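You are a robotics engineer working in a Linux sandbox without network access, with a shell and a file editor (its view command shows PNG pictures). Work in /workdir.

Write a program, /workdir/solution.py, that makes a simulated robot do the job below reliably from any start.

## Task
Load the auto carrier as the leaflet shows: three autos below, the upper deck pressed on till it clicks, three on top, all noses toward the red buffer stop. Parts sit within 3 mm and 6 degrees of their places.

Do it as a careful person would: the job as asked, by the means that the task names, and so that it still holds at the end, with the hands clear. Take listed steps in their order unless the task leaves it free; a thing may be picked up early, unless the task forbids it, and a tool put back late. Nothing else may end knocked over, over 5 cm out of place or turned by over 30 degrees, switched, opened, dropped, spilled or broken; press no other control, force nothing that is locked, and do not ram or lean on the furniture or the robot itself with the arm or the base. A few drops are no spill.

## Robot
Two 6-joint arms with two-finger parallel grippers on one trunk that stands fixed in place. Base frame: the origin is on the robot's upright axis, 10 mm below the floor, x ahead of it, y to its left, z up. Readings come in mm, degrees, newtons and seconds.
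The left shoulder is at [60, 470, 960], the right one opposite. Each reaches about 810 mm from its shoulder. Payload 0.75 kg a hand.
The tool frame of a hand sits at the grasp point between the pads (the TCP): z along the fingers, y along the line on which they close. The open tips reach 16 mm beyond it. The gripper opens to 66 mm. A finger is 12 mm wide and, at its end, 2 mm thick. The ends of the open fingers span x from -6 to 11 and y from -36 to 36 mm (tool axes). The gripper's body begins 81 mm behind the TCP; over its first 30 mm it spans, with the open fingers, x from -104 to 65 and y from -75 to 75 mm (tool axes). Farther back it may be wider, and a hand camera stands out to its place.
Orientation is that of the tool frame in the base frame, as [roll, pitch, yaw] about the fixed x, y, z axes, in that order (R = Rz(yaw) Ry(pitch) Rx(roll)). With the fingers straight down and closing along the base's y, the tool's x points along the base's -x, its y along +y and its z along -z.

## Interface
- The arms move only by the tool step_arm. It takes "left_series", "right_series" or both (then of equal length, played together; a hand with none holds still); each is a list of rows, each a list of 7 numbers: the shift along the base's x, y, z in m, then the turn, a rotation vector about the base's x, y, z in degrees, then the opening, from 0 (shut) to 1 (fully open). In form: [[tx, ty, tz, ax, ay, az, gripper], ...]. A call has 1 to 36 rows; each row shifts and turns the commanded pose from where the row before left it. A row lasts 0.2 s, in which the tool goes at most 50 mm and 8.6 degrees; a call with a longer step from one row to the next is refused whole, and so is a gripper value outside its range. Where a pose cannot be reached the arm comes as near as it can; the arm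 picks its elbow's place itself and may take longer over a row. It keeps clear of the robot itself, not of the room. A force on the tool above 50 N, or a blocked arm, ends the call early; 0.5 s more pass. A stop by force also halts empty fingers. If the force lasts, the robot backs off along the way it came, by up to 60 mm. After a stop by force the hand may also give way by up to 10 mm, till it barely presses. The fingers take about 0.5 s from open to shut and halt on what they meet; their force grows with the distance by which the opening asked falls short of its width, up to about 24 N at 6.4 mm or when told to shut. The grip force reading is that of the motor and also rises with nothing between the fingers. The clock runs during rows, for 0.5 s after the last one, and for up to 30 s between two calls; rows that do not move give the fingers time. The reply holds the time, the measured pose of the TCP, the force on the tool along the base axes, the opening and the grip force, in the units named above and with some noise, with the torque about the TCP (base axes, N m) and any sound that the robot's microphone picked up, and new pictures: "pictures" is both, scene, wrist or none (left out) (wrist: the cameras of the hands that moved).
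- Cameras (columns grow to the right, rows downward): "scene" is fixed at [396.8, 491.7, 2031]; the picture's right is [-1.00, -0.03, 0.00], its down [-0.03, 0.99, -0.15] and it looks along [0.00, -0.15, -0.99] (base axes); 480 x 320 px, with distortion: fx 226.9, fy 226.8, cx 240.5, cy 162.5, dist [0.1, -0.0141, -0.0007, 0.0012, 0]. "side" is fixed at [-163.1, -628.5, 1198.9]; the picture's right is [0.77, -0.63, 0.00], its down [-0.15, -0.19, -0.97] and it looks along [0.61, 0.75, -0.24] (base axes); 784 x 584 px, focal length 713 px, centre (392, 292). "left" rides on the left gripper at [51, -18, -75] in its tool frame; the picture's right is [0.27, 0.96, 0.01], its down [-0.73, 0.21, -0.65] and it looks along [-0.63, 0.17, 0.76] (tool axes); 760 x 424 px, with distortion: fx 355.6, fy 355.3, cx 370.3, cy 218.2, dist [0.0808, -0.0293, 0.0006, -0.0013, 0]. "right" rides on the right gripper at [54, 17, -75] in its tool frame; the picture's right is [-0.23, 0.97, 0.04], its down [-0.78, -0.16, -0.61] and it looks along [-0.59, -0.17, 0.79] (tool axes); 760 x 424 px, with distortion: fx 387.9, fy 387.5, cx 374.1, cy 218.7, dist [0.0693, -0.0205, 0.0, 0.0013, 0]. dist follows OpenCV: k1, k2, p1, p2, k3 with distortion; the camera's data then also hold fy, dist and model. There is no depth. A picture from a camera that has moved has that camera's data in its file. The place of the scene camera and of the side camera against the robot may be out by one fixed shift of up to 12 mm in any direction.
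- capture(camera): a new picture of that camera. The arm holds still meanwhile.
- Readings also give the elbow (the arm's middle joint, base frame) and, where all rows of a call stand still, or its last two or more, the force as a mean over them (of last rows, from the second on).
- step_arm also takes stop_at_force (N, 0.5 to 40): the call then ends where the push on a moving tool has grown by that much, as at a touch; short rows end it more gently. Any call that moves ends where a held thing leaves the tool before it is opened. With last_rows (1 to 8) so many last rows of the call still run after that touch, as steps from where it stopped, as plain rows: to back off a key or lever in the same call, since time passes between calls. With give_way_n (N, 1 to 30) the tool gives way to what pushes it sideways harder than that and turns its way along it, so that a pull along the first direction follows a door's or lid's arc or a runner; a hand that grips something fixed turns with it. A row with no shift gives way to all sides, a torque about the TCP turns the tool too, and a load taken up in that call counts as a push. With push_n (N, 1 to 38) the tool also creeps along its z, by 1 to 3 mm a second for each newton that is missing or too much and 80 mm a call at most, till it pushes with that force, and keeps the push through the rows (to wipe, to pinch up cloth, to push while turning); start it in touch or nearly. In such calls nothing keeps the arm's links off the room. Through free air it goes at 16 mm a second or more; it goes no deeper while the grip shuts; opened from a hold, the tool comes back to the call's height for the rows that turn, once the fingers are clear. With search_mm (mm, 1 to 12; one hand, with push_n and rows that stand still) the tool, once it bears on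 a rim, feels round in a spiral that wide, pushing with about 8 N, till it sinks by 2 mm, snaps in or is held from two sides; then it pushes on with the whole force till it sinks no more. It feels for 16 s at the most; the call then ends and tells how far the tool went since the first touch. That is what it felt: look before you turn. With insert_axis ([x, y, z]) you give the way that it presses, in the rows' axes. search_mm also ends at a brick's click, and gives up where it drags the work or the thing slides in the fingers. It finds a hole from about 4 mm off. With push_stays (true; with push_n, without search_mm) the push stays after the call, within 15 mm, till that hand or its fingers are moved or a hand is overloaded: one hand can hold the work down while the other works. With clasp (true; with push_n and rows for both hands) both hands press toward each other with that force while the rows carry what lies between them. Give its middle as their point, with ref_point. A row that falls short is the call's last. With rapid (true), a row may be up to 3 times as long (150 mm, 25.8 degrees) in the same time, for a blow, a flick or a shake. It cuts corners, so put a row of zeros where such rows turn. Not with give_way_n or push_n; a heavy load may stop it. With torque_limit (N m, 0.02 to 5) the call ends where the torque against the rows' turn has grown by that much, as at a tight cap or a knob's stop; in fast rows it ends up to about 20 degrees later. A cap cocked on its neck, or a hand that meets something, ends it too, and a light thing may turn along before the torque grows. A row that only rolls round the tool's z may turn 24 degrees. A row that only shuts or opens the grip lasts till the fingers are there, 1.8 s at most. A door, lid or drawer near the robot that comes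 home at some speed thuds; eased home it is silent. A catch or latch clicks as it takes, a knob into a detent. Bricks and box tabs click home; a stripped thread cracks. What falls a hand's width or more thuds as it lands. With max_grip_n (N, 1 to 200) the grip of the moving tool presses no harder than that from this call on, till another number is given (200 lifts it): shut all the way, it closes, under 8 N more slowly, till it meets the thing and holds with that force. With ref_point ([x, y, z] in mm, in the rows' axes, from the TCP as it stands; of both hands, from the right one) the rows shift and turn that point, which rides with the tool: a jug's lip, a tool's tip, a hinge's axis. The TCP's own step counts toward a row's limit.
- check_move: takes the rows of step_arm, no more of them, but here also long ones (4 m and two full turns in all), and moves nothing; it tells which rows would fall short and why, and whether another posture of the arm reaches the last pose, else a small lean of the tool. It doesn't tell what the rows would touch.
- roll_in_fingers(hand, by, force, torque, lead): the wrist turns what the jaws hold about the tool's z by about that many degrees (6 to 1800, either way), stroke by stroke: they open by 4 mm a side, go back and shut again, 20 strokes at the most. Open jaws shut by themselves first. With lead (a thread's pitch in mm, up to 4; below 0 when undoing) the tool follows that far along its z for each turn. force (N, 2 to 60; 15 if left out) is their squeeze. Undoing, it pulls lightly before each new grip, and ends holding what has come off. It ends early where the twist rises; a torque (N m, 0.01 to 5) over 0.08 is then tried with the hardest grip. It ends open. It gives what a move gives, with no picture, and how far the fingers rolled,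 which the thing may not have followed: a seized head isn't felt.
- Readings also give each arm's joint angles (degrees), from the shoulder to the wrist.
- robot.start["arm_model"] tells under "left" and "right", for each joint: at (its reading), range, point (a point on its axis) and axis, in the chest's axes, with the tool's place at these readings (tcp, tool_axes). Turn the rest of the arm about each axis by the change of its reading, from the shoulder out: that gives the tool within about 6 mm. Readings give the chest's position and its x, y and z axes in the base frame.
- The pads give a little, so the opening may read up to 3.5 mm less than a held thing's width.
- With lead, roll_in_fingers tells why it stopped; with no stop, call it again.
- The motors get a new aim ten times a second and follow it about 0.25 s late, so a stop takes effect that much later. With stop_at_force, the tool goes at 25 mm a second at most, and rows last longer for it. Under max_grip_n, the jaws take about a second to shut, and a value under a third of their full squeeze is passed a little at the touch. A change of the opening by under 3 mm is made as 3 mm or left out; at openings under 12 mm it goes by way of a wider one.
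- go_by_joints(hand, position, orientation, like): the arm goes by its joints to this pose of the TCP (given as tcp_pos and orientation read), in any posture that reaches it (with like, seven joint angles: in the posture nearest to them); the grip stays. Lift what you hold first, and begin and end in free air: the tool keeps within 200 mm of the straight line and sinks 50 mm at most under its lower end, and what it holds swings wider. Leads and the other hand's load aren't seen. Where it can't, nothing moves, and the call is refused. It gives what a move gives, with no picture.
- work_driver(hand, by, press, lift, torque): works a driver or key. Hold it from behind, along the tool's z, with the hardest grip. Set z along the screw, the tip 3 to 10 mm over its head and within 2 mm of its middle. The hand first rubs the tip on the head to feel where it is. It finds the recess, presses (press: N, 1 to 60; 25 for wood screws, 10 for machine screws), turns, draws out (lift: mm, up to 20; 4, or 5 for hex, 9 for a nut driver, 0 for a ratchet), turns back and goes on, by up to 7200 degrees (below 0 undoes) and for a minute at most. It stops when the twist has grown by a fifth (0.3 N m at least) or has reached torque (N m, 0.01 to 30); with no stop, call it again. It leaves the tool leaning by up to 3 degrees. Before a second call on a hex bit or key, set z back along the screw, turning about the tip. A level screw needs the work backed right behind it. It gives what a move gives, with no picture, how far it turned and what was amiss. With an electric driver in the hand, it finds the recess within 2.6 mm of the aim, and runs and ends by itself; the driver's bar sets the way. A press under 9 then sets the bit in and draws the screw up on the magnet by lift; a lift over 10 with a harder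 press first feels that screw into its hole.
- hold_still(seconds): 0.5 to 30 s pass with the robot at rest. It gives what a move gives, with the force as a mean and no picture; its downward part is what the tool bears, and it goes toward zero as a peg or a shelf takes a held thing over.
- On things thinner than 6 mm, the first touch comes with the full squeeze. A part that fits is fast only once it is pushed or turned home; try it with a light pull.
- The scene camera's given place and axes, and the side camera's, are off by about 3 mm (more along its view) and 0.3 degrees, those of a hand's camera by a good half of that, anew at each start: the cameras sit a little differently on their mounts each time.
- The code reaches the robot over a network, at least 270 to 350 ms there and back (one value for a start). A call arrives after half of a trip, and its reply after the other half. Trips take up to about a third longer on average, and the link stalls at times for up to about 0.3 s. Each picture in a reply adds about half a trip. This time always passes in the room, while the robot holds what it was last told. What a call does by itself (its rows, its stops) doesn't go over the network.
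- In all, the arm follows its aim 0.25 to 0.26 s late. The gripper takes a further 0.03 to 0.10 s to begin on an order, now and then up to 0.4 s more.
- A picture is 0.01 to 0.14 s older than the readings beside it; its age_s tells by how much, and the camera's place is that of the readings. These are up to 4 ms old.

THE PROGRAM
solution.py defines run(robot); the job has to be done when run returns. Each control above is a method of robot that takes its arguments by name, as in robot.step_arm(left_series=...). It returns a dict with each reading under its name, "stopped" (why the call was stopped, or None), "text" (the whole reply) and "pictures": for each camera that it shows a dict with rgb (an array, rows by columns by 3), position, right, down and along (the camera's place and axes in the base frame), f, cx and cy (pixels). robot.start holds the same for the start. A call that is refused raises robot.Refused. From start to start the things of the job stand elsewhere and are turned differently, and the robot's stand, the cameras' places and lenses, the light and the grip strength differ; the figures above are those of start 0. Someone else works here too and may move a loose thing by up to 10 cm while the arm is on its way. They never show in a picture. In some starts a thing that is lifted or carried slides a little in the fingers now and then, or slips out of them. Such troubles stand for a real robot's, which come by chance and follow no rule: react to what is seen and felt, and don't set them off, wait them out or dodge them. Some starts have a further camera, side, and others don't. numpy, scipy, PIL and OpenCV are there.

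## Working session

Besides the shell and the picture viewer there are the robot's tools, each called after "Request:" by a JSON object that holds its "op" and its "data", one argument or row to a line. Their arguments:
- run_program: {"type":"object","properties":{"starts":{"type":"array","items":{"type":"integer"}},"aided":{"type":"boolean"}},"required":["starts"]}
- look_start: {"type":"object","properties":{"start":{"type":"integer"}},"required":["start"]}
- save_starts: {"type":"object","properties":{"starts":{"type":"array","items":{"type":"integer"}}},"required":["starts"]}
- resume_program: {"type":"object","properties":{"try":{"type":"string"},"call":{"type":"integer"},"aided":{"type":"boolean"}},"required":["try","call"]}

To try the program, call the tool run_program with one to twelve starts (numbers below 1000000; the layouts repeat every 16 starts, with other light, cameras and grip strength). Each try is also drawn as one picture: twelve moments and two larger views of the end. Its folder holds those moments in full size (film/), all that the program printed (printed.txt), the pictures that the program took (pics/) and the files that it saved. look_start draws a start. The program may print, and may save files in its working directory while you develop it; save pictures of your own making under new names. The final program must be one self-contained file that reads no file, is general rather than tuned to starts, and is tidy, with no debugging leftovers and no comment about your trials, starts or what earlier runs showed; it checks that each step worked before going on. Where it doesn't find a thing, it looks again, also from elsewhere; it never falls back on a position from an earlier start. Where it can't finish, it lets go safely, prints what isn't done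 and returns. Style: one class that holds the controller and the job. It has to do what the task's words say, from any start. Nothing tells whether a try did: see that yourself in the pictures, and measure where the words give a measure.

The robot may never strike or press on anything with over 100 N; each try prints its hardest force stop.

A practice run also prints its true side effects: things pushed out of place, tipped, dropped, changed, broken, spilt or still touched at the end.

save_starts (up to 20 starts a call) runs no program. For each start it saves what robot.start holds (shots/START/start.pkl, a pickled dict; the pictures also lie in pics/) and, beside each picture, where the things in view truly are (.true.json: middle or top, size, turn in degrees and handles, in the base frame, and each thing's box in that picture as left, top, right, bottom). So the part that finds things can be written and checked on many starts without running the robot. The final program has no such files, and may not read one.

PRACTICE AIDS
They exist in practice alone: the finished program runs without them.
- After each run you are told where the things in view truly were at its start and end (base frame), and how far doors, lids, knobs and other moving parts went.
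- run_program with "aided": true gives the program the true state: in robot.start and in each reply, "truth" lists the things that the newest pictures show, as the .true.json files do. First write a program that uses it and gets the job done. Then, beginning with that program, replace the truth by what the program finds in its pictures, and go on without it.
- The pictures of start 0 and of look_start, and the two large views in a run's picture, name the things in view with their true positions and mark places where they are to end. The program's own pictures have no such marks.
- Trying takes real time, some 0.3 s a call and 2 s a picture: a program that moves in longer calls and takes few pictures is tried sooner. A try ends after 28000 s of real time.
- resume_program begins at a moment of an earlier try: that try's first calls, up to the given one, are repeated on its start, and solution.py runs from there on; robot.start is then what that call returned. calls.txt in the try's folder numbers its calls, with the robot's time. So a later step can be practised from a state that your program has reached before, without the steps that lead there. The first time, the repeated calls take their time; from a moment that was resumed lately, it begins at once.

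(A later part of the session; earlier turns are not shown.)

```bash
cd /workdir; mkdir -p tools view; cat > tools/summ.py <<'E'
import json,glob,pickle,sys
for s in range(16):
    th={}
    for f in glob.glob(f'shots/{s}/pics/*.true.json'):
        for t in json.load(open(f))['things']: th[t['name']]=t
    st=pickle.load(open(f'shots/{s}/start.pkl','rb'))
    print('==',s,st['left_tcp_pos'],st['right_tcp_pos'],list(st['pictures']), st['pictures']['scene']['position'], st['pictures'].get('side',{}).get('position'))
    for n,t in th.items():
        if 'sliding' in n: continue
        print('  ',n,t['centre'],t.get('size'),t.get('yaw'),t.get('tilt'),t.get('foot_top_z'),{k:v for k,v in t.items() if k not in('name','centre','size','yaw','tilt','foot_top_z','box')})
E
python3 tools/summ.py; python3 -c "
import pickle
st=pickle.load(open('shots/0/start.pkl','rb'))
for k,v in st.items():
    if k!='pictures': print(k,v)
print({k:v for k,v in st['pictures']['left'].items() if k!='rgb'})
"
```

```text
== 0 [294.0, 198.3, 1113.1] [280.7, -64.5, 1053.0] ['scene', 'right', 'left', 'side'] [ 396.8  491.7 2031. ] [-163.1 -628.5 1198.9]
   auto carrier [455.0, 221.0, 833.0] [322.0, 75.0, 42.0] -134.0 1 [810.0, 856.0] {}
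   red model coupe [410.0, -77.0, 824.0] [63.0, 23.0, 18.0] -50.0 0 [815.0, 833.0] {}
   teal model wagon [473.0, -16.0, 824.0] [63.0, 23.0, 18.0] -115.0 0 [815.0, 833.0] {}
   yellow model pickup [403.0, -151.0, 824.0] [63.0, 23.0, 18.0] 82.0 0 [815.0, 833.0] {}
   blue model van [441.0, -182.0, 824.0] [63.0, 23.0, 18.0] 70.0 0 [815.0, 833.0] {}
   white model coupe [391.0, 33.0, 822.0] [63.0, 23.0, 18.0] -70.0 8 [809.0, 836.0] {}
   orange model wagon [478.0, 52.0, 822.0] [63.0, 23.0, 18.0] -50.0 9 [808.0, 836.0] {}
   upper deck [544.0, -156.0, 830.0] [245.0, 37.0, 28.0] -71.0 0 [815.0, 844.0] {}
   board of autos [468.0, -82.0, 813.0] [260.0, 188.0, 6.0] -81.0 0 [810.0, 815.0] {}
   model auto transporter [681.0, -150.0, 910.0] [216.0, 37.0, 53.0] -74.0 0 [884.0, 937.0] {}
   long model boxcar [619.0, 303.0, 838.0] [188.0, 32.0, 48.0] -79.0 0 [814.0, 862.0] {}
== 1 [352.3, 285.6, 1086.3] [283.6, -49.4, 1057.5] ['scene', 'right', 'left', 'side'] [ 501.5  435.4 1972.7] [-372.1 -702.9 1345.9]
   auto carrier [538.0, 337.0, 824.0] [282.0, 66.0, 37.0] -103.0 0 [805.0, 842.0] {}
   red model coupe [411.0, -3.0, 819.0] [55.0, 20.0, 15.0] -16.0 0 [811.0, 827.0] {}
   orange model wagon [432.0, 76.0, 819.0] [55.0, 20.0, 15.0] 78.0 0 [811.0, 827.0] {}
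   yellow model pickup [384.0, 60.0, 819.0] [55.0, 20.0, 15.0] 95.0 0 [811.0, 827.0] {}
   blue model van [379.0, -56.0, 819.0] [55.0, 20.0, 15.0] 66.0 0 [811.0, 827.0] {}
   white model coupe [411.0, -155.0, 819.0] [55.0, 20.0, 15.0] -172.0 0 [811.0, 827.0] {}
   teal model wagon [453.0, -122.0, 819.0] [55.0, 20.0, 15.0] -15.0 0 [811.0, 827.0] {}
   upper deck [500.0, 0.0, 823.0] [214.0, 32.0, 25.0] 93.0 0 [811.0, 836.0] {}
   board of autos [439.0, -27.0, 808.0] [279.0, 173.0, 6.0] -85.0 0 [805.0, 811.0] {}
   model auto transporter [608.0, -166.0, 898.0] [200.0, 34.0, 49.0] -104.0 0 [874.0, 923.0] {}
   long model boxcar [671.0, 282.0, 834.0] [189.0, 32.0, 48.0] -97.0 0 [810.0, 858.0] {}
   painting stand [608.0, -166.0, 862.0] [228.0, 83.0, 113.0] -104.0 0 [805.0, 919.0] {}
   plain end truck of the long model boxcar [664.0, 219.0, 815.0] None None None None {'moves': 'turns', 'axis': [0.0, 0.0, 1.0], 'pivot': [664.0, 219.0, 817.0], 'now': 0.0, 'shut_open': [-15.0, 15.0]}
   brake end truck of the long model boxcar [679.0, 346.0, 815.0] None None None None {'moves': 'turns', 'axis': [0.0, 0.0, 1.0], 'pivot': [679.0, 346.0, 817.0], 'now': -0.0, 'shut_open': [-15.0, 15.0]}
   roofwalk model boxcar [706.0, 263.0, 834.0] [143.0, 32.0, 47.0] -97.0 0 [810.0, 857.0] {}
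== 2 [329.8, 126.4, 1019.0] [314.4, -728.0, 1011.2] ['scene', 'right', 'left', 'side'] [ 596.5 -148.6 2140.3] [-905.3 1235.3 1775.9]
   auto carrier [468.0, 168.0, 822.0] [308.0, 72.0, 41.0] -94.0 0 [802.0, 842.0] {}
   red model coupe [519.0, -277.0, 816.0] [60.0, 22.0, 17.0] 179.0 0 [808.0, 824.0] {}
   orange model wagon [510.0, -186.0, 816.0] [60.0, 22.0, 17.0] 113.0 0 [808.0, 824.0] {}
   yellow model pickup [460.0, -230.0, 816.0] [60.0, 22.0, 17.0] 111.0 0 [808.0, 824.0] {}
   blue model van [439.0, -89.0, 816.0] [60.0, 22.0, 17.0] 43.0 0 [808.0, 824.0] {}
   white model coupe [501.0, -71.0, 816.0] [60.0, 22.0, 17.0] 129.0 0 [808.0, 824.0] {}
   teal model wagon [449.0, -159.0, 816.0] [60.0, 22.0, 17.0] 37.0 0 [808.0, 824.0] {}
   upper deck [572.0, -147.0, 821.0] [234.0, 35.0, 27.0] 100.0 0 [808.0, 834.0] {}
   long model boxcar [654.0, 193.0, 830.0] [188.0, 32.0, 48.0] -79.0 0 [806.0, 854.0] {}
   board of autos [511.0, -157.0, 805.0] [274.0, 190.0, 6.0] -80.0 0 [802.0, 808.0] {}
   plain end truck of the long model boxcar [667.0, 131.0, 811.0] None None None None {'moves': 'turns', 'axis': [0.0, 0.0, 1.0], 'pivot': [667.0, 131.0, 813.0], 'now': 0.0, 'shut_open': [-15.0, 15.0]}
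   brake end truck of the long model boxcar [642.0, 255.0, 811.0] None None None None {'moves': 'turns', 'axis': [0.0, 0.0, 1.0], 'pivot': [642.0, 255.0, 813.0], 'now': -0.0, 'shut_open': [-15.0, 15.0]}
   roofwalk model boxcar [693.0, 185.0, 831.0] [147.0, 33.0, 48.0] -79.0 0 [807.0, 855.0] {}
   heavily chipped model boxcar [730.0, 193.0, 829.0] [141.0, 31.0, 46.0] -79.0 0 [806.0, 852.0] {}
== 3 [373.0, 188.6, 1010.3] [283.8, -49.5, 1078.4] ['scene', 'right', 'left', 'side'] [ 477.5  568.2 1945. ] [-457.6  746.3 1383.9]
   auto carrier [518.0, 285.0, 813.0] [299.0, 70.0, 39.0] -75.0 0 [793.0, 833.0] {}
   red model coupe [480.0, 1.0, 807.0] [58.0, 22.0, 16.0] -75.0 0 [799.0, 815.0] {}
   teal model wagon [489.0, -139.0, 807.0] [58.0, 22.0, 16.0] -83.0 0 [799.0, 815.0] {}
   yellow model pickup [566.0, -90.0, 807.0] [58.0, 22.0, 16.0] 6.0 0 [799.0, 815.0] {}
   blue model van [484.0, -66.0, 807.0] [58.0, 22.0, 16.0] -32.0 0 [799.0, 815.0] {}
   white model coupe [544.0, -194.0, 807.0] [58.0, 22.0, 16.0] -177.0 0 [799.0, 815.0] {}
   orange model wagon [529.0, -30.0, 807.0] [58.0, 22.0, 16.0] 98.0 0 [799.0, 815.0] {}
   upper deck [625.0, -61.0, 812.0] [228.0, 34.0, 26.0] 99.0 0 [799.0, 825.0] {}
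   long model boxcar [672.0, 284.0, 823.0] [196.0, 33.0, 50.0] -75.0 0 [798.0, 848.0] {}
   plain end truck of the long model boxcar [689.0, 221.0, 803.0] None None None None {'moves': 'turns', 'axis': [0.0, 0.0, 1.0], 'pivot': [689.0, 221.0, 805.0], 'now': 0.0, 'shut_open': [-15.0, 15.0]}
   brake end truck of the long model boxcar [655.0, 348.0, 803.0] None None None None {'moves': 'turns', 'axis': [0.0, 0.0, 1.0], 'pivot': [655.0, 348.0, 805.0], 'now': 0.0, 'shut_open': [-15.0, 15.0]}
   roofwalk model boxcar [711.0, 279.0, 822.0] [149.0, 34.0, 49.0] -76.0 0 [798.0, 847.0] {}
   board of autos [558.0, -93.0, 796.0] [292.0, 184.0, 6.0] -86.0 0 [793.0, 799.0] {}
   heavily chipped model boxcar [748.0, 289.0, 822.0] [151.0, 33.0, 49.0] -76.0 0 [798.0, 847.0] {}
   paint-stained mixing cup [724.0, 388.0, 813.0] [49.0, 49.0, 33.0] -76.0 180 [796.0, 829.0] {}
== 4 [298.4, 191.0, 1135.4] [348.0, -46.5, 1007.2] ['scene', 'right', 'left', 'side'] [ 669.2  335.3 1888.7] [-282.8 -386.3 1341.1]
   auto carrier [413.0, 278.0, 811.0] [278.0, 65.0, 37.0] 162.0 0 [792.0, 831.0] {}
   red model coupe [386.0, -163.0, 806.0] [54.0, 20.0, 15.0] -83.0 0 [798.0, 813.0] {}
   orange model wagon [400.0, 33.0, 806.0] [54.0, 20.0, 15.0] -80.0 0 [798.0, 813.0] {}
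   yellow model pickup [341.0, 44.0, 806.0] [54.0, 20.0, 15.0] -132.0 0 [798.0, 813.0] {}
   blue model van [304.0, -140.0, 806.0] [54.0, 20.0, 15.0] 121.0 0 [798.0, 813.0] {}
   white model coupe [323.0, -41.0, 806.0] [54.0, 20.0, 15.0] -127.0 0 [798.0, 813.0] {}
   teal model wagon [386.0, -56.0, 806.0] [54.0, 20.0, 15.0] -49.0 0 [798.0, 813.0] {}
   upper deck [453.0, -78.0, 810.0] [211.0, 32.0, 24.0] 78.0 0 [798.0, 822.0] {}
   board of autos [390.0, -80.0, 795.0] [291.0, 163.0, 6.0] -101.0 0 [792.0, 798.0] {}
   tweezer leg [564.0, -67.0, 797.0] None None None None {'moves': 'turns', 'axis': [0.36, -0.93, 0.0], 'pivot': [609.0, -50.0, 794.0], 'now': -0.0, 'shut_open': [0.0, 3.0]}
   steel tweezers [571.0, -65.0, 794.0] [151.0, 11.0, 2.0] -159.0 0 [792.0, 795.0] {}
   model auto transporter [585.0, -264.0, 885.0] [199.0, 34.0, 49.0] -85.0 0 [861.0, 910.0] {}
   painting stand [585.0, -264.0, 849.0] [228.0, 82.0, 113.0] -85.0 0 [792.0, 905.0] {}
   rod tube stopper [643.0, 111.0, 801.0] [10.0, 10.0, 15.0] -79.0 90 [796.0, 806.0] {}
   blue round brush [671.0, 145.0, 798.0] [176.0, 6.0, 6.0] 1.0 0 [795.0, 802.0] {}
   resin floor casting [695.0, -201.0, 794.0] [206.0, 31.0, 4.0] -82.0 0 [792.0, 796.0] {}
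== 5 [355.0, 221.4, 1063.3] [327.7, -130.1, 1021.3] ['scene', 'right', 'left', 'side'] [ 717.8  159.2 1930.1] [-163.7 -950.5 1285.2]
   auto carrier [474.0, 223.0, 825.0] [297.0, 69.0, 39.0] 145.0 0 [804.0, 845.0] {}
   red model coupe [483.0, -235.0, 819.0] [58.0, 21.0, 16.0] 53.0 0 [811.0, 827.0] {}
   teal model wagon [512.0, -25.0, 819.0] [58.0, 21.0, 16.0] -22.0 0 [811.0, 827.0] {}
   yellow model pickup [442.0, -6.0, 819.0] [58.0, 21.0, 16.0] 152.0 0 [811.0, 827.0] {}
   blue model van [515.0, -109.0, 819.0] [58.0, 21.0, 16.0] 38.0 0 [811.0, 827.0] {}
   white model coupe [541.0, -164.0, 819.0] [58.0, 21.0, 16.0] 4.0 0 [811.0, 827.0] {}
   orange model wagon [470.0, -165.0, 819.0] [58.0, 21.0, 16.0] -138.0 0 [811.0, 827.0] {}
   upper deck [587.0, -83.0, 824.0] [225.0, 34.0, 26.0] 99.0 0 [811.0, 836.0] {}
   board of autos [529.0, -93.0, 807.0] [273.0, 179.0, 6.0] -81.0 0 [804.0, 811.0] {}
   long model boxcar [656.0, 284.0, 833.0] [192.0, 32.0, 49.0] -78.0 0 [809.0, 858.0] {}
   brake end truck of the long model boxcar [642.0, 347.0, 814.0] None None None None {'moves': 'turns', 'axis': [0.0, 0.0, 1.0], 'pivot': [642.0, 347.0, 816.0], 'now': 0.0, 'shut_open': [-15.0, 15.0]}
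   plain end truck of the long model boxcar [669.0, 221.0, 814.0] None None None None {'moves': 'turns', 'axis': [0.0, 0.0, 1.0], 'pivot': [669.0, 221.0, 816.0], 'now': 0.0, 'shut_open': [-15.0, 15.0]}
   roofwalk model boxcar [695.0, 277.0, 833.0] [146.0, 33.0, 48.0] -78.0 0 [809.0, 857.0] {}
   heavily chipped model boxcar [732.0, 285.0, 833.0] [150.0, 33.0, 48.0] -78.0 0 [809.0, 857.0] {}
== 6 [331.7, 256.0, 1074.9] [350.0, -24.9, 1013.5] ['scene', 'right', 'left', 'side'] [ 376.1  489.6 1966.8] [-174.6 -872.9 1391.7]
   auto carrier [417.0, 370.0, 819.0] [283.0, 66.0, 37.0] -152.0 1 [799.0, 840.0] {}
   red model coupe [495.0, -68.0, 813.0] [55.0, 20.0, 16.0] 77.0 0 [805.0, 821.0] {}
   teal model wagon [415.0, -118.0, 811.0] [55.0, 20.0, 16.0] -14.0 6 [800.0, 822.0] {}
   yellow model pickup [498.0, -133.0, 813.0] [55.0, 20.0, 16.0] -163.0 0 [805.0, 821.0] {}
   blue model van [448.0, 44.0, 813.0] [55.0, 20.0, 16.0] -150.0 0 [805.0, 821.0] {}
   white model coupe [512.0, 41.0, 813.0] [55.0, 20.0, 16.0] 72.0 0 [805.0, 821.0] {}
   orange model wagon [437.0, -56.0, 813.0] [55.0, 20.0, 16.0] -177.0 0 [805.0, 821.0] {}
   upper deck [567.0, -37.0, 817.0] [215.0, 32.0, 25.0] 93.0 0 [805.0, 830.0] {}
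   board of autos [504.0, -60.0, 802.0] [290.0, 189.0, 6.0] -93.0 0 [799.0, 805.0] {}
   long model boxcar [606.0, 375.0, 829.0] [194.0, 33.0, 49.0] -77.0 0 [804.0, 853.0] {}
   model auto transporter [695.0, -176.0, 893.0] [202.0, 35.0, 50.0] -106.0 0 [868.0, 918.0] {}
   plain end truck of the long model boxcar [621.0, 311.0, 809.0] None None None None {'moves': 'turns', 'axis': [0.0, 0.0, 1.0], 'pivot': [621.0, 311.0, 811.0], 'now': 0.0, 'shut_open': [-15.0, 15.0]}
   outer plain end wheelset of the long model boxcar [623.0, 302.0, 808.0] None None None None {'moves': 'turns', 'axis': [0.98, 0.22, 0.0], 'pivot': [623.0, 302.0, 808.0], 'now': 0.0, 'shut_open': [0.0, 360.0]}
   tweezer leg [690.0, 47.0, 804.0] None None None None {'moves': 'turns', 'axis': [0.62, -0.79, 0.0], 'pivot': [727.0, 76.0, 801.0], 'now': -0.0, 'shut_open': [0.0, 3.0]}
   roofwalk model boxcar [646.0, 369.0, 828.0] [146.0, 33.0, 48.0] -78.0 0 [804.0, 852.0] {}
== 7 [327.4, 132.5, 1012.2] [329.5, -125.0, 1012.0] ['scene', 'right', 'left', 'side'] [ 720.1  280.1 1919.2] [-533.6  712.9 1198.3]
   auto carrier [447.0, 225.0, 815.0] [302.0, 70.0, 40.0] 107.0 0 [795.0, 834.0] {}
   red model coupe [465.0, -250.0, 809.0] [59.0, 22.0, 17.0] -124.0 0 [801.0, 818.0] {}
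   orange model wagon [405.0, -58.0, 809.0] [59.0, 22.0, 17.0] -69.0 0 [801.0, 818.0] {}
   yellow model pickup [464.0, -49.0, 809.0] [59.0, 22.0, 17.0] 91.0 0 [801.0, 818.0] {}
   blue model van [473.0, -153.0, 809.0] [59.0, 22.0, 17.0] -89.0 0 [801.0, 818.0] {}
   white model coupe [400.0, -228.0, 809.0] [59.0, 22.0, 17.0] 130.0 0 [801.0, 818.0] {}
   teal model wagon [420.0, -135.0, 809.0] [59.0, 22.0, 17.0] -82.0 0 [801.0, 818.0] {}
   upper deck [543.0, -175.0, 814.0] [230.0, 35.0, 26.0] 104.0 0 [801.0, 827.0] {}
   board of autos [474.0, -145.0, 798.0] [274.0, 183.0, 6.0] -87.0 0 [795.0, 801.0] {}
   long model boxcar [624.0, 193.0, 823.0] [189.0, 32.0, 48.0] -82.0 0 [799.0, 847.0] {}
   plain end truck of the long model boxcar [633.0, 130.0, 804.0] None None None None {'moves': 'turns', 'axis': [0.0, 0.0, 1.0], 'pivot': [633.0, 130.0, 806.0], 'now': 0.0, 'shut_open': [-15.0, 15.0]}
   brake end truck of the long model boxcar [615.0, 256.0, 804.0] None None None None {'moves': 'turns', 'axis': [0.0, 0.0, 1.0], 'pivot': [615.0, 256.0, 806.0], 'now': -0.0, 'shut_open': [-15.0, 15.0]}
   roofwalk model boxcar [663.0, 183.0, 824.0] [149.0, 34.0, 49.0] -82.0 0 [799.0, 849.0] {}
   model auto transporter [686.0, -279.0, 896.0] [218.0, 38.0, 53.0] -123.0 0 [869.0, 923.0] {}
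   tweezer leg [671.0, -123.0, 800.0] None None None None {'moves': 'turns', 'axis': [0.49, -0.87, 0.0], 'pivot': [715.0, -98.0, 797.0], 'now': -0.0, 'shut_open': [0.0, 3.0]}
== 8 [321.5, 146.8, 1024.3] [359.7, -212.2, 1024.9] ['scene', 'right', 'left', 'side'] [ 453.5  295.7 2031.6] [-363.3  896.3 1409.8]
   auto carrier [393.0, 156.0, 827.0] [323.0, 75.0, 43.0] 97.0 0 [806.0, 848.0] {}
   red model coupe [424.0, -280.0, 820.0] [63.0, 23.0, 18.0] 97.0 0 [812.0, 829.0] {}
   orange model wagon [447.0, -172.0, 820.0] [63.0, 23.0, 18.0] 125.0 0 [812.0, 829.0] {}
   yellow model pickup [468.0, -263.0, 820.0] [63.0, 23.0, 18.0] 99.0 0 [812.0, 829.0] {}
   blue model van [356.0, -119.0, 820.0] [63.0, 23.0, 18.0] 114.0 0 [812.0, 829.0] {}
   white model coupe [358.0, -202.0, 820.0] [63.0, 23.0, 18.0] 121.0 0 [812.0, 829.0] {}
   teal model wagon [482.0, -77.0, 820.0] [63.0, 23.0, 18.0] 161.0 0 [812.0, 829.0] {}
   upper deck [517.0, -227.0, 826.0] [246.0, 37.0, 28.0] -81.0 0 [812.0, 840.0] {}
   board of autos [440.0, -189.0, 809.0] [270.0, 185.0, 6.0] -76.0 0 [806.0, 812.0] {}
   model auto transporter [641.0, -309.0, 902.0] [207.0, 36.0, 51.0] -90.0 0 [877.0, 928.0] {}
   long model boxcar [593.0, 172.0, 835.0] [194.0, 33.0, 49.0] -85.0 0 [810.0, 860.0] {}
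   painting stand [641.0, -309.0, 864.0] [237.0, 86.0, 117.0] -90.0 0 [806.0, 923.0] {}
   plain end truck of the long model boxcar [599.0, 106.0, 815.0] None None None None {'moves': 'turns', 'axis': [0.0, 0.0, 1.0], 'pivot': [599.0, 106.0, 817.0], 'now': 0.0, 'shut_open': [-15.0, 15.0]}
   brake end truck of the long model boxcar [587.0, 237.0, 815.0] None None None None {'moves': 'turns', 'axis': [0.0, 0.0, 1.0], 'pivot': [587.0, 237.0, 817.0], 'now': -0.0, 'shut_open': [-15.0, 15.0]}
   roofwalk model boxcar [631.0, 160.0, 836.0] [153.0, 34.0, 50.0] -85.0 0 [811.0, 861.0] {}
== 9 [361.3, 210.8, 1052.7] [328.6, -127.6, 1034.4] ['scene', 'right', 'left', 'side'] [ 315.4  451.7 1967.8] [ -272.1 -1261.2  1605.6]
   auto carrier [468.0, 260.0, 811.0] [292.0, 68.0, 38.0] 106.0 0 [792.0, 830.0] {}
   red model coupe [521.0, -203.0, 806.0] [57.0, 21.0, 16.0] -40.0 0 [798.0, 814.0] {}
   teal model wagon [441.0, -65.0, 805.0] [57.0, 21.0, 16.0] 11.0 2 [796.0, 814.0] {}
   yellow model pickup [516.0, -137.0, 806.0] [57.0, 21.0, 16.0] -29.0 0 [798.0, 814.0] {}
   blue model van [458.0, -190.0, 804.0] [57.0, 21.0, 16.0] 8.0 6 [793.0, 815.0] {}
   white model coupe [430.0, 12.0, 806.0] [57.0, 21.0, 16.0] 107.0 0 [798.0, 814.0] {}
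   orange model wagon [484.0, -1.0, 806.0] [57.0, 21.0, 16.0] -61.0 0 [798.0, 814.0] {}
   upper deck [571.0, -90.0, 810.0] [222.0, 33.0, 25.0] 105.0 0 [798.0, 823.0] {}
   board of autos [517.0, -99.0, 795.0] [284.0, 166.0, 6.0] -80.0 0 [792.0, 798.0] {}
   long model boxcar [635.0, 306.0, 821.0] [190.0, 32.0, 48.0] -79.0 0 [796.0, 845.0] {}
   plain end truck of the long model boxcar [648.0, 243.0, 801.0] None None None None {'moves': 'turns', 'axis': [0.0, 0.0, 1.0], 'pivot': [648.0, 243.0, 803.0], 'now': 0.0, 'shut_open': [-15.0, 15.0]}
   brake end truck of the long model boxcar [623.0, 369.0, 801.0] None None None None {'moves': 'turns', 'axis': [0.0, 0.0, 1.0], 'pivot': [623.0, 369.0, 803.0], 'now': 0.0, 'shut_open': [-15.0, 15.0]}
   roofwalk model boxcar [674.0, 298.0, 820.0] [142.0, 32.0, 47.0] -79.0 0 [796.0, 843.0] {}
   model auto transporter [722.0, -175.0, 893.0] [218.0, 38.0, 54.0] -87.0 0 [866.0, 920.0] {}
   tweezer leg [677.0, -8.0, 796.0] None None None None {'moves': 'turns', 'axis': [0.65, -0.76, 0.0], 'pivot': [711.0, 21.0, 793.0], 'now': -0.0, 'shut_open': [0.0, 3.0]}
== 10 [326.8, 134.3, 1018.2] [331.5, -119.6, 1043.0] ['scene', 'right', 'left', 'side'] [ 575.8   87.1 1963.5] [-563.4 1025.4 1412.9]
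   auto carrier [501.0, 160.0, 822.0] [299.0, 70.0, 39.0] 38.0 1 [801.0, 844.0] {}
   red model coupe [470.0, -294.0, 815.0] [58.0, 22.0, 16.0] -31.0 0 [807.0, 823.0] {}
   orange model wagon [466.0, -203.0, 815.0] [58.0, 22.0, 16.0] 110.0 0 [807.0, 823.0] {}
   yellow model pickup [534.0, -268.0, 815.0] [58.0, 22.0, 16.0] -89.0 0 [807.0, 823.0] {}
   blue model van [476.0, -75.0, 815.0] [58.0, 22.0, 16.0] 133.0 0 [807.0, 823.0] {}
   white model coupe [525.0, -145.0, 815.0] [58.0, 22.0, 16.0] -73.0 0 [807.0, 823.0] {}
   teal model wagon [438.0, -116.0, 815.0] [58.0, 22.0, 16.0] -61.0 0 [807.0, 823.0] {}
   upper deck [578.0, -192.0, 820.0] [227.0, 34.0, 26.0] 93.0 0 [807.0, 833.0] {}
   board of autos [524.0, -175.0, 804.0] [285.0, 175.0, 6.0] -82.0 0 [801.0, 807.0] {}
   long model boxcar [676.0, 174.0, 831.0] [196.0, 33.0, 50.0] -84.0 0 [806.0, 856.0] {}
   brake end truck of the long model boxcar [668.0, 240.0, 810.0] None None None None {'moves': 'turns', 'axis': [0.0, 0.0, 1.0], 'pivot': [668.0, 240.0, 813.0], 'now': -0.0, 'shut_open': [-15.0, 15.0]}
   plain end truck of the long model boxcar [683.0, 109.0, 810.0] None None None None {'moves': 'turns', 'axis': [0.0, 0.0, 1.0], 'pivot': [683.0, 109.0, 813.0], 'now': 0.0, 'shut_open': [-15.0, 15.0]}
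   roofwalk model boxcar [714.0, 163.0, 829.0] [144.0, 32.0, 47.0] -84.0 0 [806.0, 853.0] {}
   tweezer leg [692.0, -110.0, 805.0] None None None None {'moves': 'turns', 'axis': [0.2, -0.98, 0.0], 'pivot': [738.0, -101.0, 803.0], 'now': -0.0, 'shut_open': [0.0, 3.0]}
   auto carrier leaflet [413.0, 558.0, 928.0] [403.0, 185.0, 254.0] -81.0 0 [801.0, 1055.0] {}
== 11 [281.7, 214.8, 1130.2] [276.5, -83.2, 1067.7] ['scene', 'right', 'left', 'side'] [ 844.5  467.6 1879.9] [ 976.3 -488.6 1321.5]
   auto carrier [450.0, 283.0, 817.0] [322.0, 75.0, 42.0] -105.0 0 [795.0, 838.0] {}
   red model coupe [346.0, -94.0, 810.0] [63.0, 23.0, 18.0] -142.0 0 [801.0, 819.0] {}
   teal model wagon [360.0, 48.0, 810.0] [63.0, 23.0, 18.0] 18.0 0 [801.0, 819.0] {}
   yellow model pickup [428.0, -184.0, 810.0] [63.0, 23.0, 18.0] -137.0 0 [801.0, 819.0] {}
   blue model van [356.0, -162.0, 810.0] [63.0, 23.0, 18.0] 82.0 0 [801.0, 819.0] {}
   white model coupe [414.0, -116.0, 810.0] [63.0, 23.0, 18.0] -111.0 0 [801.0, 819.0] {}
   orange model wagon [362.0, -34.0, 810.0] [63.0, 23.0, 18.0] 170.0 0 [801.0, 819.0] {}
   upper deck [501.0, -34.0, 815.0] [245.0, 37.0, 28.0] 78.0 0 [801.0, 829.0] {}
   board of autos [420.0, -65.0, 798.0] [302.0, 167.0, 6.0] -93.0 0 [795.0, 801.0] {}
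   model auto transporter [619.0, -203.0, 891.0] [205.0, 35.0, 50.0] -94.0 0 [866.0, 916.0] {}
   painting stand [619.0, -203.0, 854.0] [235.0, 85.0, 116.0] -94.0 0 [795.0, 912.0] {}
   tweezer leg [624.0, -34.0, 800.0] None None None None {'moves': 'turns', 'axis': [0.13, -0.99, 0.0], 'pivot': [674.0, -27.0, 797.0], 'now': -0.0, 'shut_open': [0.0, 3.0]}
== 12 [326.5, 136.4, 1037.8] [322.7, -142.4, 1018.0] ['scene', 'right', 'left', 'side'] [ 775.   550.4 2222.6] [-357.8 -375.6 1134.4]
   auto carrier [491.0, 179.0, 820.0] [293.0, 68.0, 39.0] -127.0 0 [800.0, 839.0] {}
   red model coupe [369.0, -32.0, 815.0] [57.0, 21.0, 16.0] 73.0 0 [807.0, 823.0] {}
   orange model wagon [412.0, -275.0, 815.0] [57.0, 21.0, 16.0] -20.0 0 [807.0, 823.0] {}
   yellow model pickup [411.0, -30.0, 815.0] [57.0, 21.0, 16.0] -85.0 0 [807.0, 823.0] {}
   blue model van [439.0, -118.0, 815.0] [57.0, 21.0, 16.0] 105.0 0 [807.0, 823.0] {}
   white model coupe [460.0, -213.0, 815.0] [57.0, 21.0, 16.0] 171.0 0 [807.0, 823.0] {}
   teal model wagon [397.0, -127.0, 815.0] [57.0, 21.0, 16.0] 94.0 0 [807.0, 823.0] {}
   upper deck [516.0, -129.0, 820.0] [223.0, 34.0, 26.0] 99.0 0 [807.0, 832.0] {}
   board of autos [456.0, -138.0, 804.0] [301.0, 184.0, 6.0] -81.0 0 [800.0, 807.0] {}
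   tweezer leg [646.0, -129.0, 805.0] None None None None {'moves': 'turns', 'axis': [-0.11, -0.99, 0.0], 'pivot': [692.0, -134.0, 802.0], 'now': -0.0, 'shut_open': [0.0, 3.0]}
   steel tweezers [653.0, -129.0, 802.0] [148.0, 11.0, 2.0] 174.0 0 [800.0, 803.0] {}
   long model boxcar [691.0, 164.0, 830.0] [196.0, 33.0, 50.0] -98.0 0 [805.0, 855.0] {}
   model auto transporter [678.0, -322.0, 890.0] [192.0, 33.0, 47.0] -91.0 0 [866.0, 913.0] {}
   plain end truck of the long model boxcar [682.0, 98.0, 810.0] None None None None {'moves': 'turns', 'axis': [0.0, 0.0, 1.0], 'pivot': [682.0, 98.0, 812.0], 'now': 0.0, 'shut_open': [-15.0, 15.0]}
   outer plain end wheelset of the long model boxcar [681.0, 89.0, 809.0] None None None None {'moves': 'turns', 'axis': [0.99, -0.14, 0.0], 'pivot': [681.0, 89.0, 809.0], 'now': 0.0, 'shut_open': [0.0, 360.0]}
== 13 [367.0, 200.5, 1020.2] [336.2, -105.6, 1019.1] ['scene', 'right', 'left', 'side'] [ 844.8  177.8 2260.6] [-126.5 1321.8 1535.8]
   auto carrier [466.0, 274.0, 824.0] [310.0, 72.0, 41.0] -3.0 1 [802.0, 846.0] {}
   red model coupe [360.0, -55.0, 817.0] [60.0, 22.0, 17.0] 146.0 0 [808.0, 825.0] {}
   orange model wagon [400.0, -295.0, 817.0] [60.0, 22.0, 17.0] 105.0 0 [808.0, 825.0] {}
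   yellow model pickup [408.0, -208.0, 817.0] [60.0, 22.0, 17.0] -153.0 0 [808.0, 825.0] {}
   blue model van [378.0, -149.0, 817.0] [60.0, 22.0, 17.0] -38.0 0 [808.0, 825.0] {}
   white model coupe [322.0, -248.0, 817.0] [60.0, 22.0, 17.0] -127.0 0 [808.0, 825.0] {}
   teal model wagon [425.0, -90.0, 817.0] [60.0, 22.0, 17.0] 58.0 0 [808.0, 825.0] {}
   upper deck [494.0, -115.0, 822.0] [236.0, 36.0, 27.0] -105.0 0 [808.0, 835.0] {}
   board of autos [409.0, -170.0, 805.0] [295.0, 190.0, 6.0] -95.0 0 [802.0, 808.0] {}
   long model boxcar [640.0, 200.0, 831.0] [188.0, 32.0, 48.0] -94.0 0 [807.0, 855.0] {}
   model auto transporter [586.0, -310.0, 904.0] [220.0, 38.0, 54.0] -97.0 0 [877.0, 931.0] {}
   plain end truck of the long model boxcar [636.0, 137.0, 811.0] None None None None {'moves': 'turns', 'axis': [0.0, 0.0, 1.0], 'pivot': [636.0, 137.0, 814.0], 'now': 0.0, 'shut_open': [-15.0, 15.0]}
   outer plain end wheelset of the long model boxcar [635.0, 128.0, 810.0] None None None None {'moves': 'turns', 'axis': [1.0, -0.07, 0.0], 'pivot': [635.0, 128.0, 810.0], 'now': 0.0, 'shut_open': [0.0, 360.0]}
   roofwalk model boxcar [675.0, 183.0, 831.0] [147.0, 33.0, 48.0] -94.0 0 [807.0, 855.0] {}
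   tweezer leg [632.0, -144.0, 807.0] None None None None {'moves': 'turns', 'axis': [-0.14, -0.99, 0.0], 'pivot': [682.0, -151.0, 804.0], 'now': -0.0, 'shut_open': [0.0, 3.0]}
== 14 [317.6, 155.7, 1022.1] [322.9, -143.8, 1022.0] ['scene', 'right', 'left', 'side'] [ 637.1  361.7 1994.7] [ 979.4 1089.8 1320.3]
   auto carrier [468.0, 225.0, 826.0] [289.0, 67.0, 38.0] -5.0 1 [805.0, 846.0] {}
   red model coupe [321.0, -71.0, 817.0] [56.0, 21.0, 16.0] -41.0 12 [803.0, 831.0] {}
   orange model wagon [321.0, -150.0, 819.0] [56.0, 21.0, 16.0] 47.0 0 [811.0, 827.0] {}
   yellow model pickup [362.0, -230.0, 819.0] [56.0, 21.0, 16.0] -156.0 0 [811.0, 827.0] {}
   blue model van [301.0, -236.0, 819.0] [56.0, 21.0, 16.0] 109.0 0 [811.0, 827.0] {}
   white model coupe [339.0, 28.0, 818.0] [56.0, 21.0, 16.0] 26.0 11 [808.0, 828.0] {}
   teal model wagon [388.0, -13.0, 819.0] [56.0, 21.0, 16.0] -85.0 0 [811.0, 827.0] {}
   upper deck [482.0, -59.0, 824.0] [219.0, 33.0, 25.0] -117.0 0 [811.0, 836.0] {}
   board of autos [398.0, -120.0, 808.0] [290.0, 170.0, 6.0] -96.0 0 [805.0, 811.0] {}
   model auto transporter [591.0, -229.0, 893.0] [189.0, 33.0, 46.0] -97.0 0 [870.0, 916.0] {}
   painting stand [591.0, -229.0, 859.0] [215.0, 78.0, 107.0] -97.0 0 [805.0, 912.0] {}
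   tweezer leg [595.0, -75.0, 810.0] None None None None {'moves': 'turns', 'axis': [-0.32, -0.95, 0.0], 'pivot': [641.0, -91.0, 807.0], 'now': -0.0, 'shut_open': [0.0, 3.0]}
   steel tweezers [602.0, -78.0, 806.0] [155.0, 12.0, 2.0] 161.0 0 [805.0, 808.0] {}
   long model boxcar [642.0, 217.0, 835.0] [198.0, 34.0, 50.0] -98.0 0 [810.0, 860.0] {}
   plain end truck of the long model boxcar [633.0, 150.0, 815.0] None None None None {'moves': 'turns', 'axis': [0.0, 0.0, 1.0], 'pivot': [633.0, 150.0, 817.0], 'now': 0.0, 'shut_open': [-15.0, 15.0]}
== 15 [261.4, 125.2, 1080.7] [329.9, -124.7, 1007.8] ['scene', 'right', 'left', 'side'] [ 631.4  486.8 1929.7] [ -93.3 1443.8 1256.2]
   auto carrier [543.0, 137.0, 813.0] [296.0, 69.0, 39.0] 21.0 1 [791.0, 834.0] {}
   red model coupe [455.0, -123.0, 806.0] [58.0, 21.0, 16.0] 95.0 0 [798.0, 814.0] {}
   teal model wagon [409.0, -15.0, 806.0] [58.0, 21.0, 16.0] 23.0 0 [798.0, 814.0] {}
   yellow model pickup [380.0, -133.0, 806.0] [58.0, 21.0, 16.0] 78.0 0 [798.0, 814.0] {}
   blue model van [488.0, -17.0, 806.0] [58.0, 21.0, 16.0] -157.0 0 [798.0, 814.0] {}
   white model coupe [424.0, -213.0, 806.0] [58.0, 21.0, 16.0] -82.0 0 [798.0, 814.0] {}
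   orange model wagon [371.0, -204.0, 806.0] [58.0, 21.0, 16.0] 71.0 0 [798.0, 814.0] {}
   upper deck [514.0, -156.0, 810.0] [225.0, 34.0, 26.0] -114.0 0 [798.0, 823.0] {}
   board of autos [449.0, -136.0, 795.0] [273.0, 189.0, 6.0] -107.0 0 [792.0, 798.0] {}
   model auto transporter [620.0, -263.0, 890.0] [212.0, 36.0, 52.0] -114.0 0 [864.0, 916.0] {}
   painting stand [620.0, -263.0, 852.0] [242.0, 88.0, 120.0] -114.0 0 [792.0, 911.0] {}
   tweezer leg [649.0, -129.0, 797.0] None None None None {'moves': 'turns', 'axis': [-0.16, -0.99, 0.0], 'pivot': [698.0, -137.0, 793.0], 'now': -0.0, 'shut_open': [0.0, 3.0]}
   steel tweezers [656.0, -130.0, 793.0] [158.0, 12.0, 3.0] 171.0 0 [792.0, 794.0] {}
   rod tube stopper [708.0, -73.0, 800.0] [9.0, 9.0, 15.0] -7.0 90 [795.0, 805.0] {}
stopped None
text time_s: 0.0
left_tcp_pos: [294.0, 198.3, 1113.1]
left_orientation: [179.1, -0.7, 179.9]
left_ft_force: [-1.2, 0.6, 0.4]
left_wrist_torque: [0.03, -0.02, -0.01]
left_gripper_width: 65.9
left_finger_force: 0.1
left_joint angles: [49.3, 1.5, 0.0, 78.1, 0.0, 101.6, 49.1]
left_elbow: [104.1, 418.9, 1258.1]
right_tcp_pos: [280.7, -64.5, 1053.0]
right_orientation: [-179.0, -0.7, -179.5]
right_ft_force: [0.3, -0.3, -0.1]
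right_wrist_torque: [-0.03, 0.06, 0.0]
right_gripper_width: 65.9
right_finger_force: 0.1
right_joint angles: [61.4, 22.2, 0.0, 60.6, 0.1, 98.4, 60.9]
right_elbow: [141.2, -321.9, 1215.0]
chest position: [-0.1, 0.1, 960.1]
chest axes: [[1.0, 0.0, 0.0], [0.0, 1.0, 0.0], [0.0, 0.0, 1.0]]
time_s 0.0
left_tcp_pos [294.0, 198.3, 1113.1]
left_orientation [179.1, -0.7, 179.9]
left_ft_force [-1.2, 0.6, 0.4]
left_wrist_torque [0.03, -0.02, -0.01]
left_gripper_width 65.9
left_finger_force 0.1
left_joint angles [49.3, 1.5, 0.0, 78.1, 0.0, 101.6, 49.1]
left_elbow [104.1, 418.9, 1258.1]
right_tcp_pos [280.7, -64.5, 1053.0]
right_orientation [-179.0, -0.7, -179.5]
right_ft_force [0.3, -0.3, -0.1]
right_wrist_torque [-0.03, 0.06, 0.0]
right_gripper_width 65.9
right_finger_force 0.1
right_joint angles [61.4, 22.2, 0.0, 60.6, 0.1, 98.4, 60.9]
right_elbow [141.2, -321.9, 1215.0]
chest position [-0.1, 0.1, 960.1]
chest axes [[1.0, 0.0, 0.0], [0.0, 1.0, 0.0], [0.0, 0.0, 1.0]]
arm_model {'left': {'at': [49.28, 1.51, 0.0, 78.05, 0.0, 101.61, 49.09], 'range': [[-175.0, 175.0], [-104.0, 70.0], [0.0, 0.0], [2.0, 178.0], [-175.0, 175.0], [-105.0, 126.0], [-175.0, 175.0]], 'point': [[60.0, 470.0, -48.1], [60.0, 470.0, 0.0], [60.0, 470.0, 0.0], [104.0, 418.9, 298.3], [232.3, 269.8, 334.6], [296.4, 195.3, 352.7], [295.0, 196.9, 248.0]], 'axis': [[0.0, 0.0, -1.0], [0.758, 0.6523, 0.0], [0.0, 0.0, 0.0], [0.758, 0.6523, 0.0], [-0.6415, 0.7454, -0.1812], [0.7579, 0.6523, 0.0001], [0.0132, -0.0155, 0.9998]], 'slides': [False, False, False, False, False, False, False], 'tcp': [293.9, 198.4, 153.0], 'tool_axes': [[-0.9999, 0.0025, 0.0125], [0.0027, 0.9999, 0.0154], [-0.0124, 0.0155, -0.9998]]}, 'right': {'at': [61.4, 22.18, 0.0, 60.64, 0.11, 98.42, 60.9], 'range': [[-175.0, 175.0], [-104.0, 70.0], [0.0, 0.0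], [2.0, 178.0], [-175.0, 175.0], [-105.0, 126.0], [-175.0, 175.0]], 'point': [[60.0, -470.0, -48.0], [60.0, -470.0, 0.0], [60.0, -470.0, 0.0], [140.6, -322.2, 255.3], [235.6, -147.9, 280.3], [283.1, -60.8, 292.8], [281.8, -62.7, 188.1]], 'axis': [[0.0, 0.0, 1.0], [-0.878, 0.4787, 0.0], [0.0, 0.0, 0.0], [-0.878, 0.4787, 0.0], [0.475, 0.8711, 0.125], [-0.8781, 0.4785, 0.0019], [-0.012, -0.0181, -0.9998]], 'slides': [False, False, False, False, False, False, False], 'tcp': [280.8, -64.5, 93.1], 'tool_axes': [[-0.9999, -0.0081, 0.0114], [-0.0083, 0.9998, -0.018], [-0.0112, -0.0181, -0.9998]]}}
{'position': array([ 244.6,  179. , 1187.2]), 'right': array([-0.2652,  0.9641,  0.0141]), 'down': array([0.7414, 0.1945, 0.6423]), 'along': array([ 0.6165,  0.1807, -0.7663]), 'f': 355.6, 'cx': 370.3, 'cy': 218.2, 'fy': 355.3, 'dist': array([ 0.0808, -0.0293,  0.0006, -0.0013,  0.    ]), 'model': 'radial', 'age_s': 0.051}
```

```bash
cd /workdir; cat > tools/mont.py <<'E'
import sys,cv2,numpy as np
def mont(files,cols,out,scale=1.0):
    ims=[cv2.imread(f) if isinstance(f,str) else f for f in files]
    ims=[cv2.resize(i,None,fx=scale,fy=scale,interpolation=cv2.INTER_AREA if scale<1 else cv2.INTER_CUBIC) for i in ims]
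    h=max(i.shape[0] for i in ims);w=max(i.shape[1] for i in ims)
    rows=(len(ims)+cols-1)//cols
    M=np.zeros((rows*h,cols*w,3),np.uint8)
    for k,i in enumerate(ims):
        M[k//cols*h:k//cols*h+i.shape[0],k%cols*w:k%cols*w+i.shape[1]]=i
    cv2.imwrite(out,M)
if __name__=='__main__':
    mont(sys.argv[4:],int(sys.argv[2]),sys.argv[1],float(sys.argv[3]))
E
python3 tools/mont.py view/scenes.png 4 1 $(for s in $(seq 0 15); do echo shots/$s/pics/000_scene.png; done)
python3 tools/mont.py view/sides.png 4 0.62 $(for s in $(seq 0 15); do echo shots/$s/pics/000_side.png; done)
```

```text
(no output)
```

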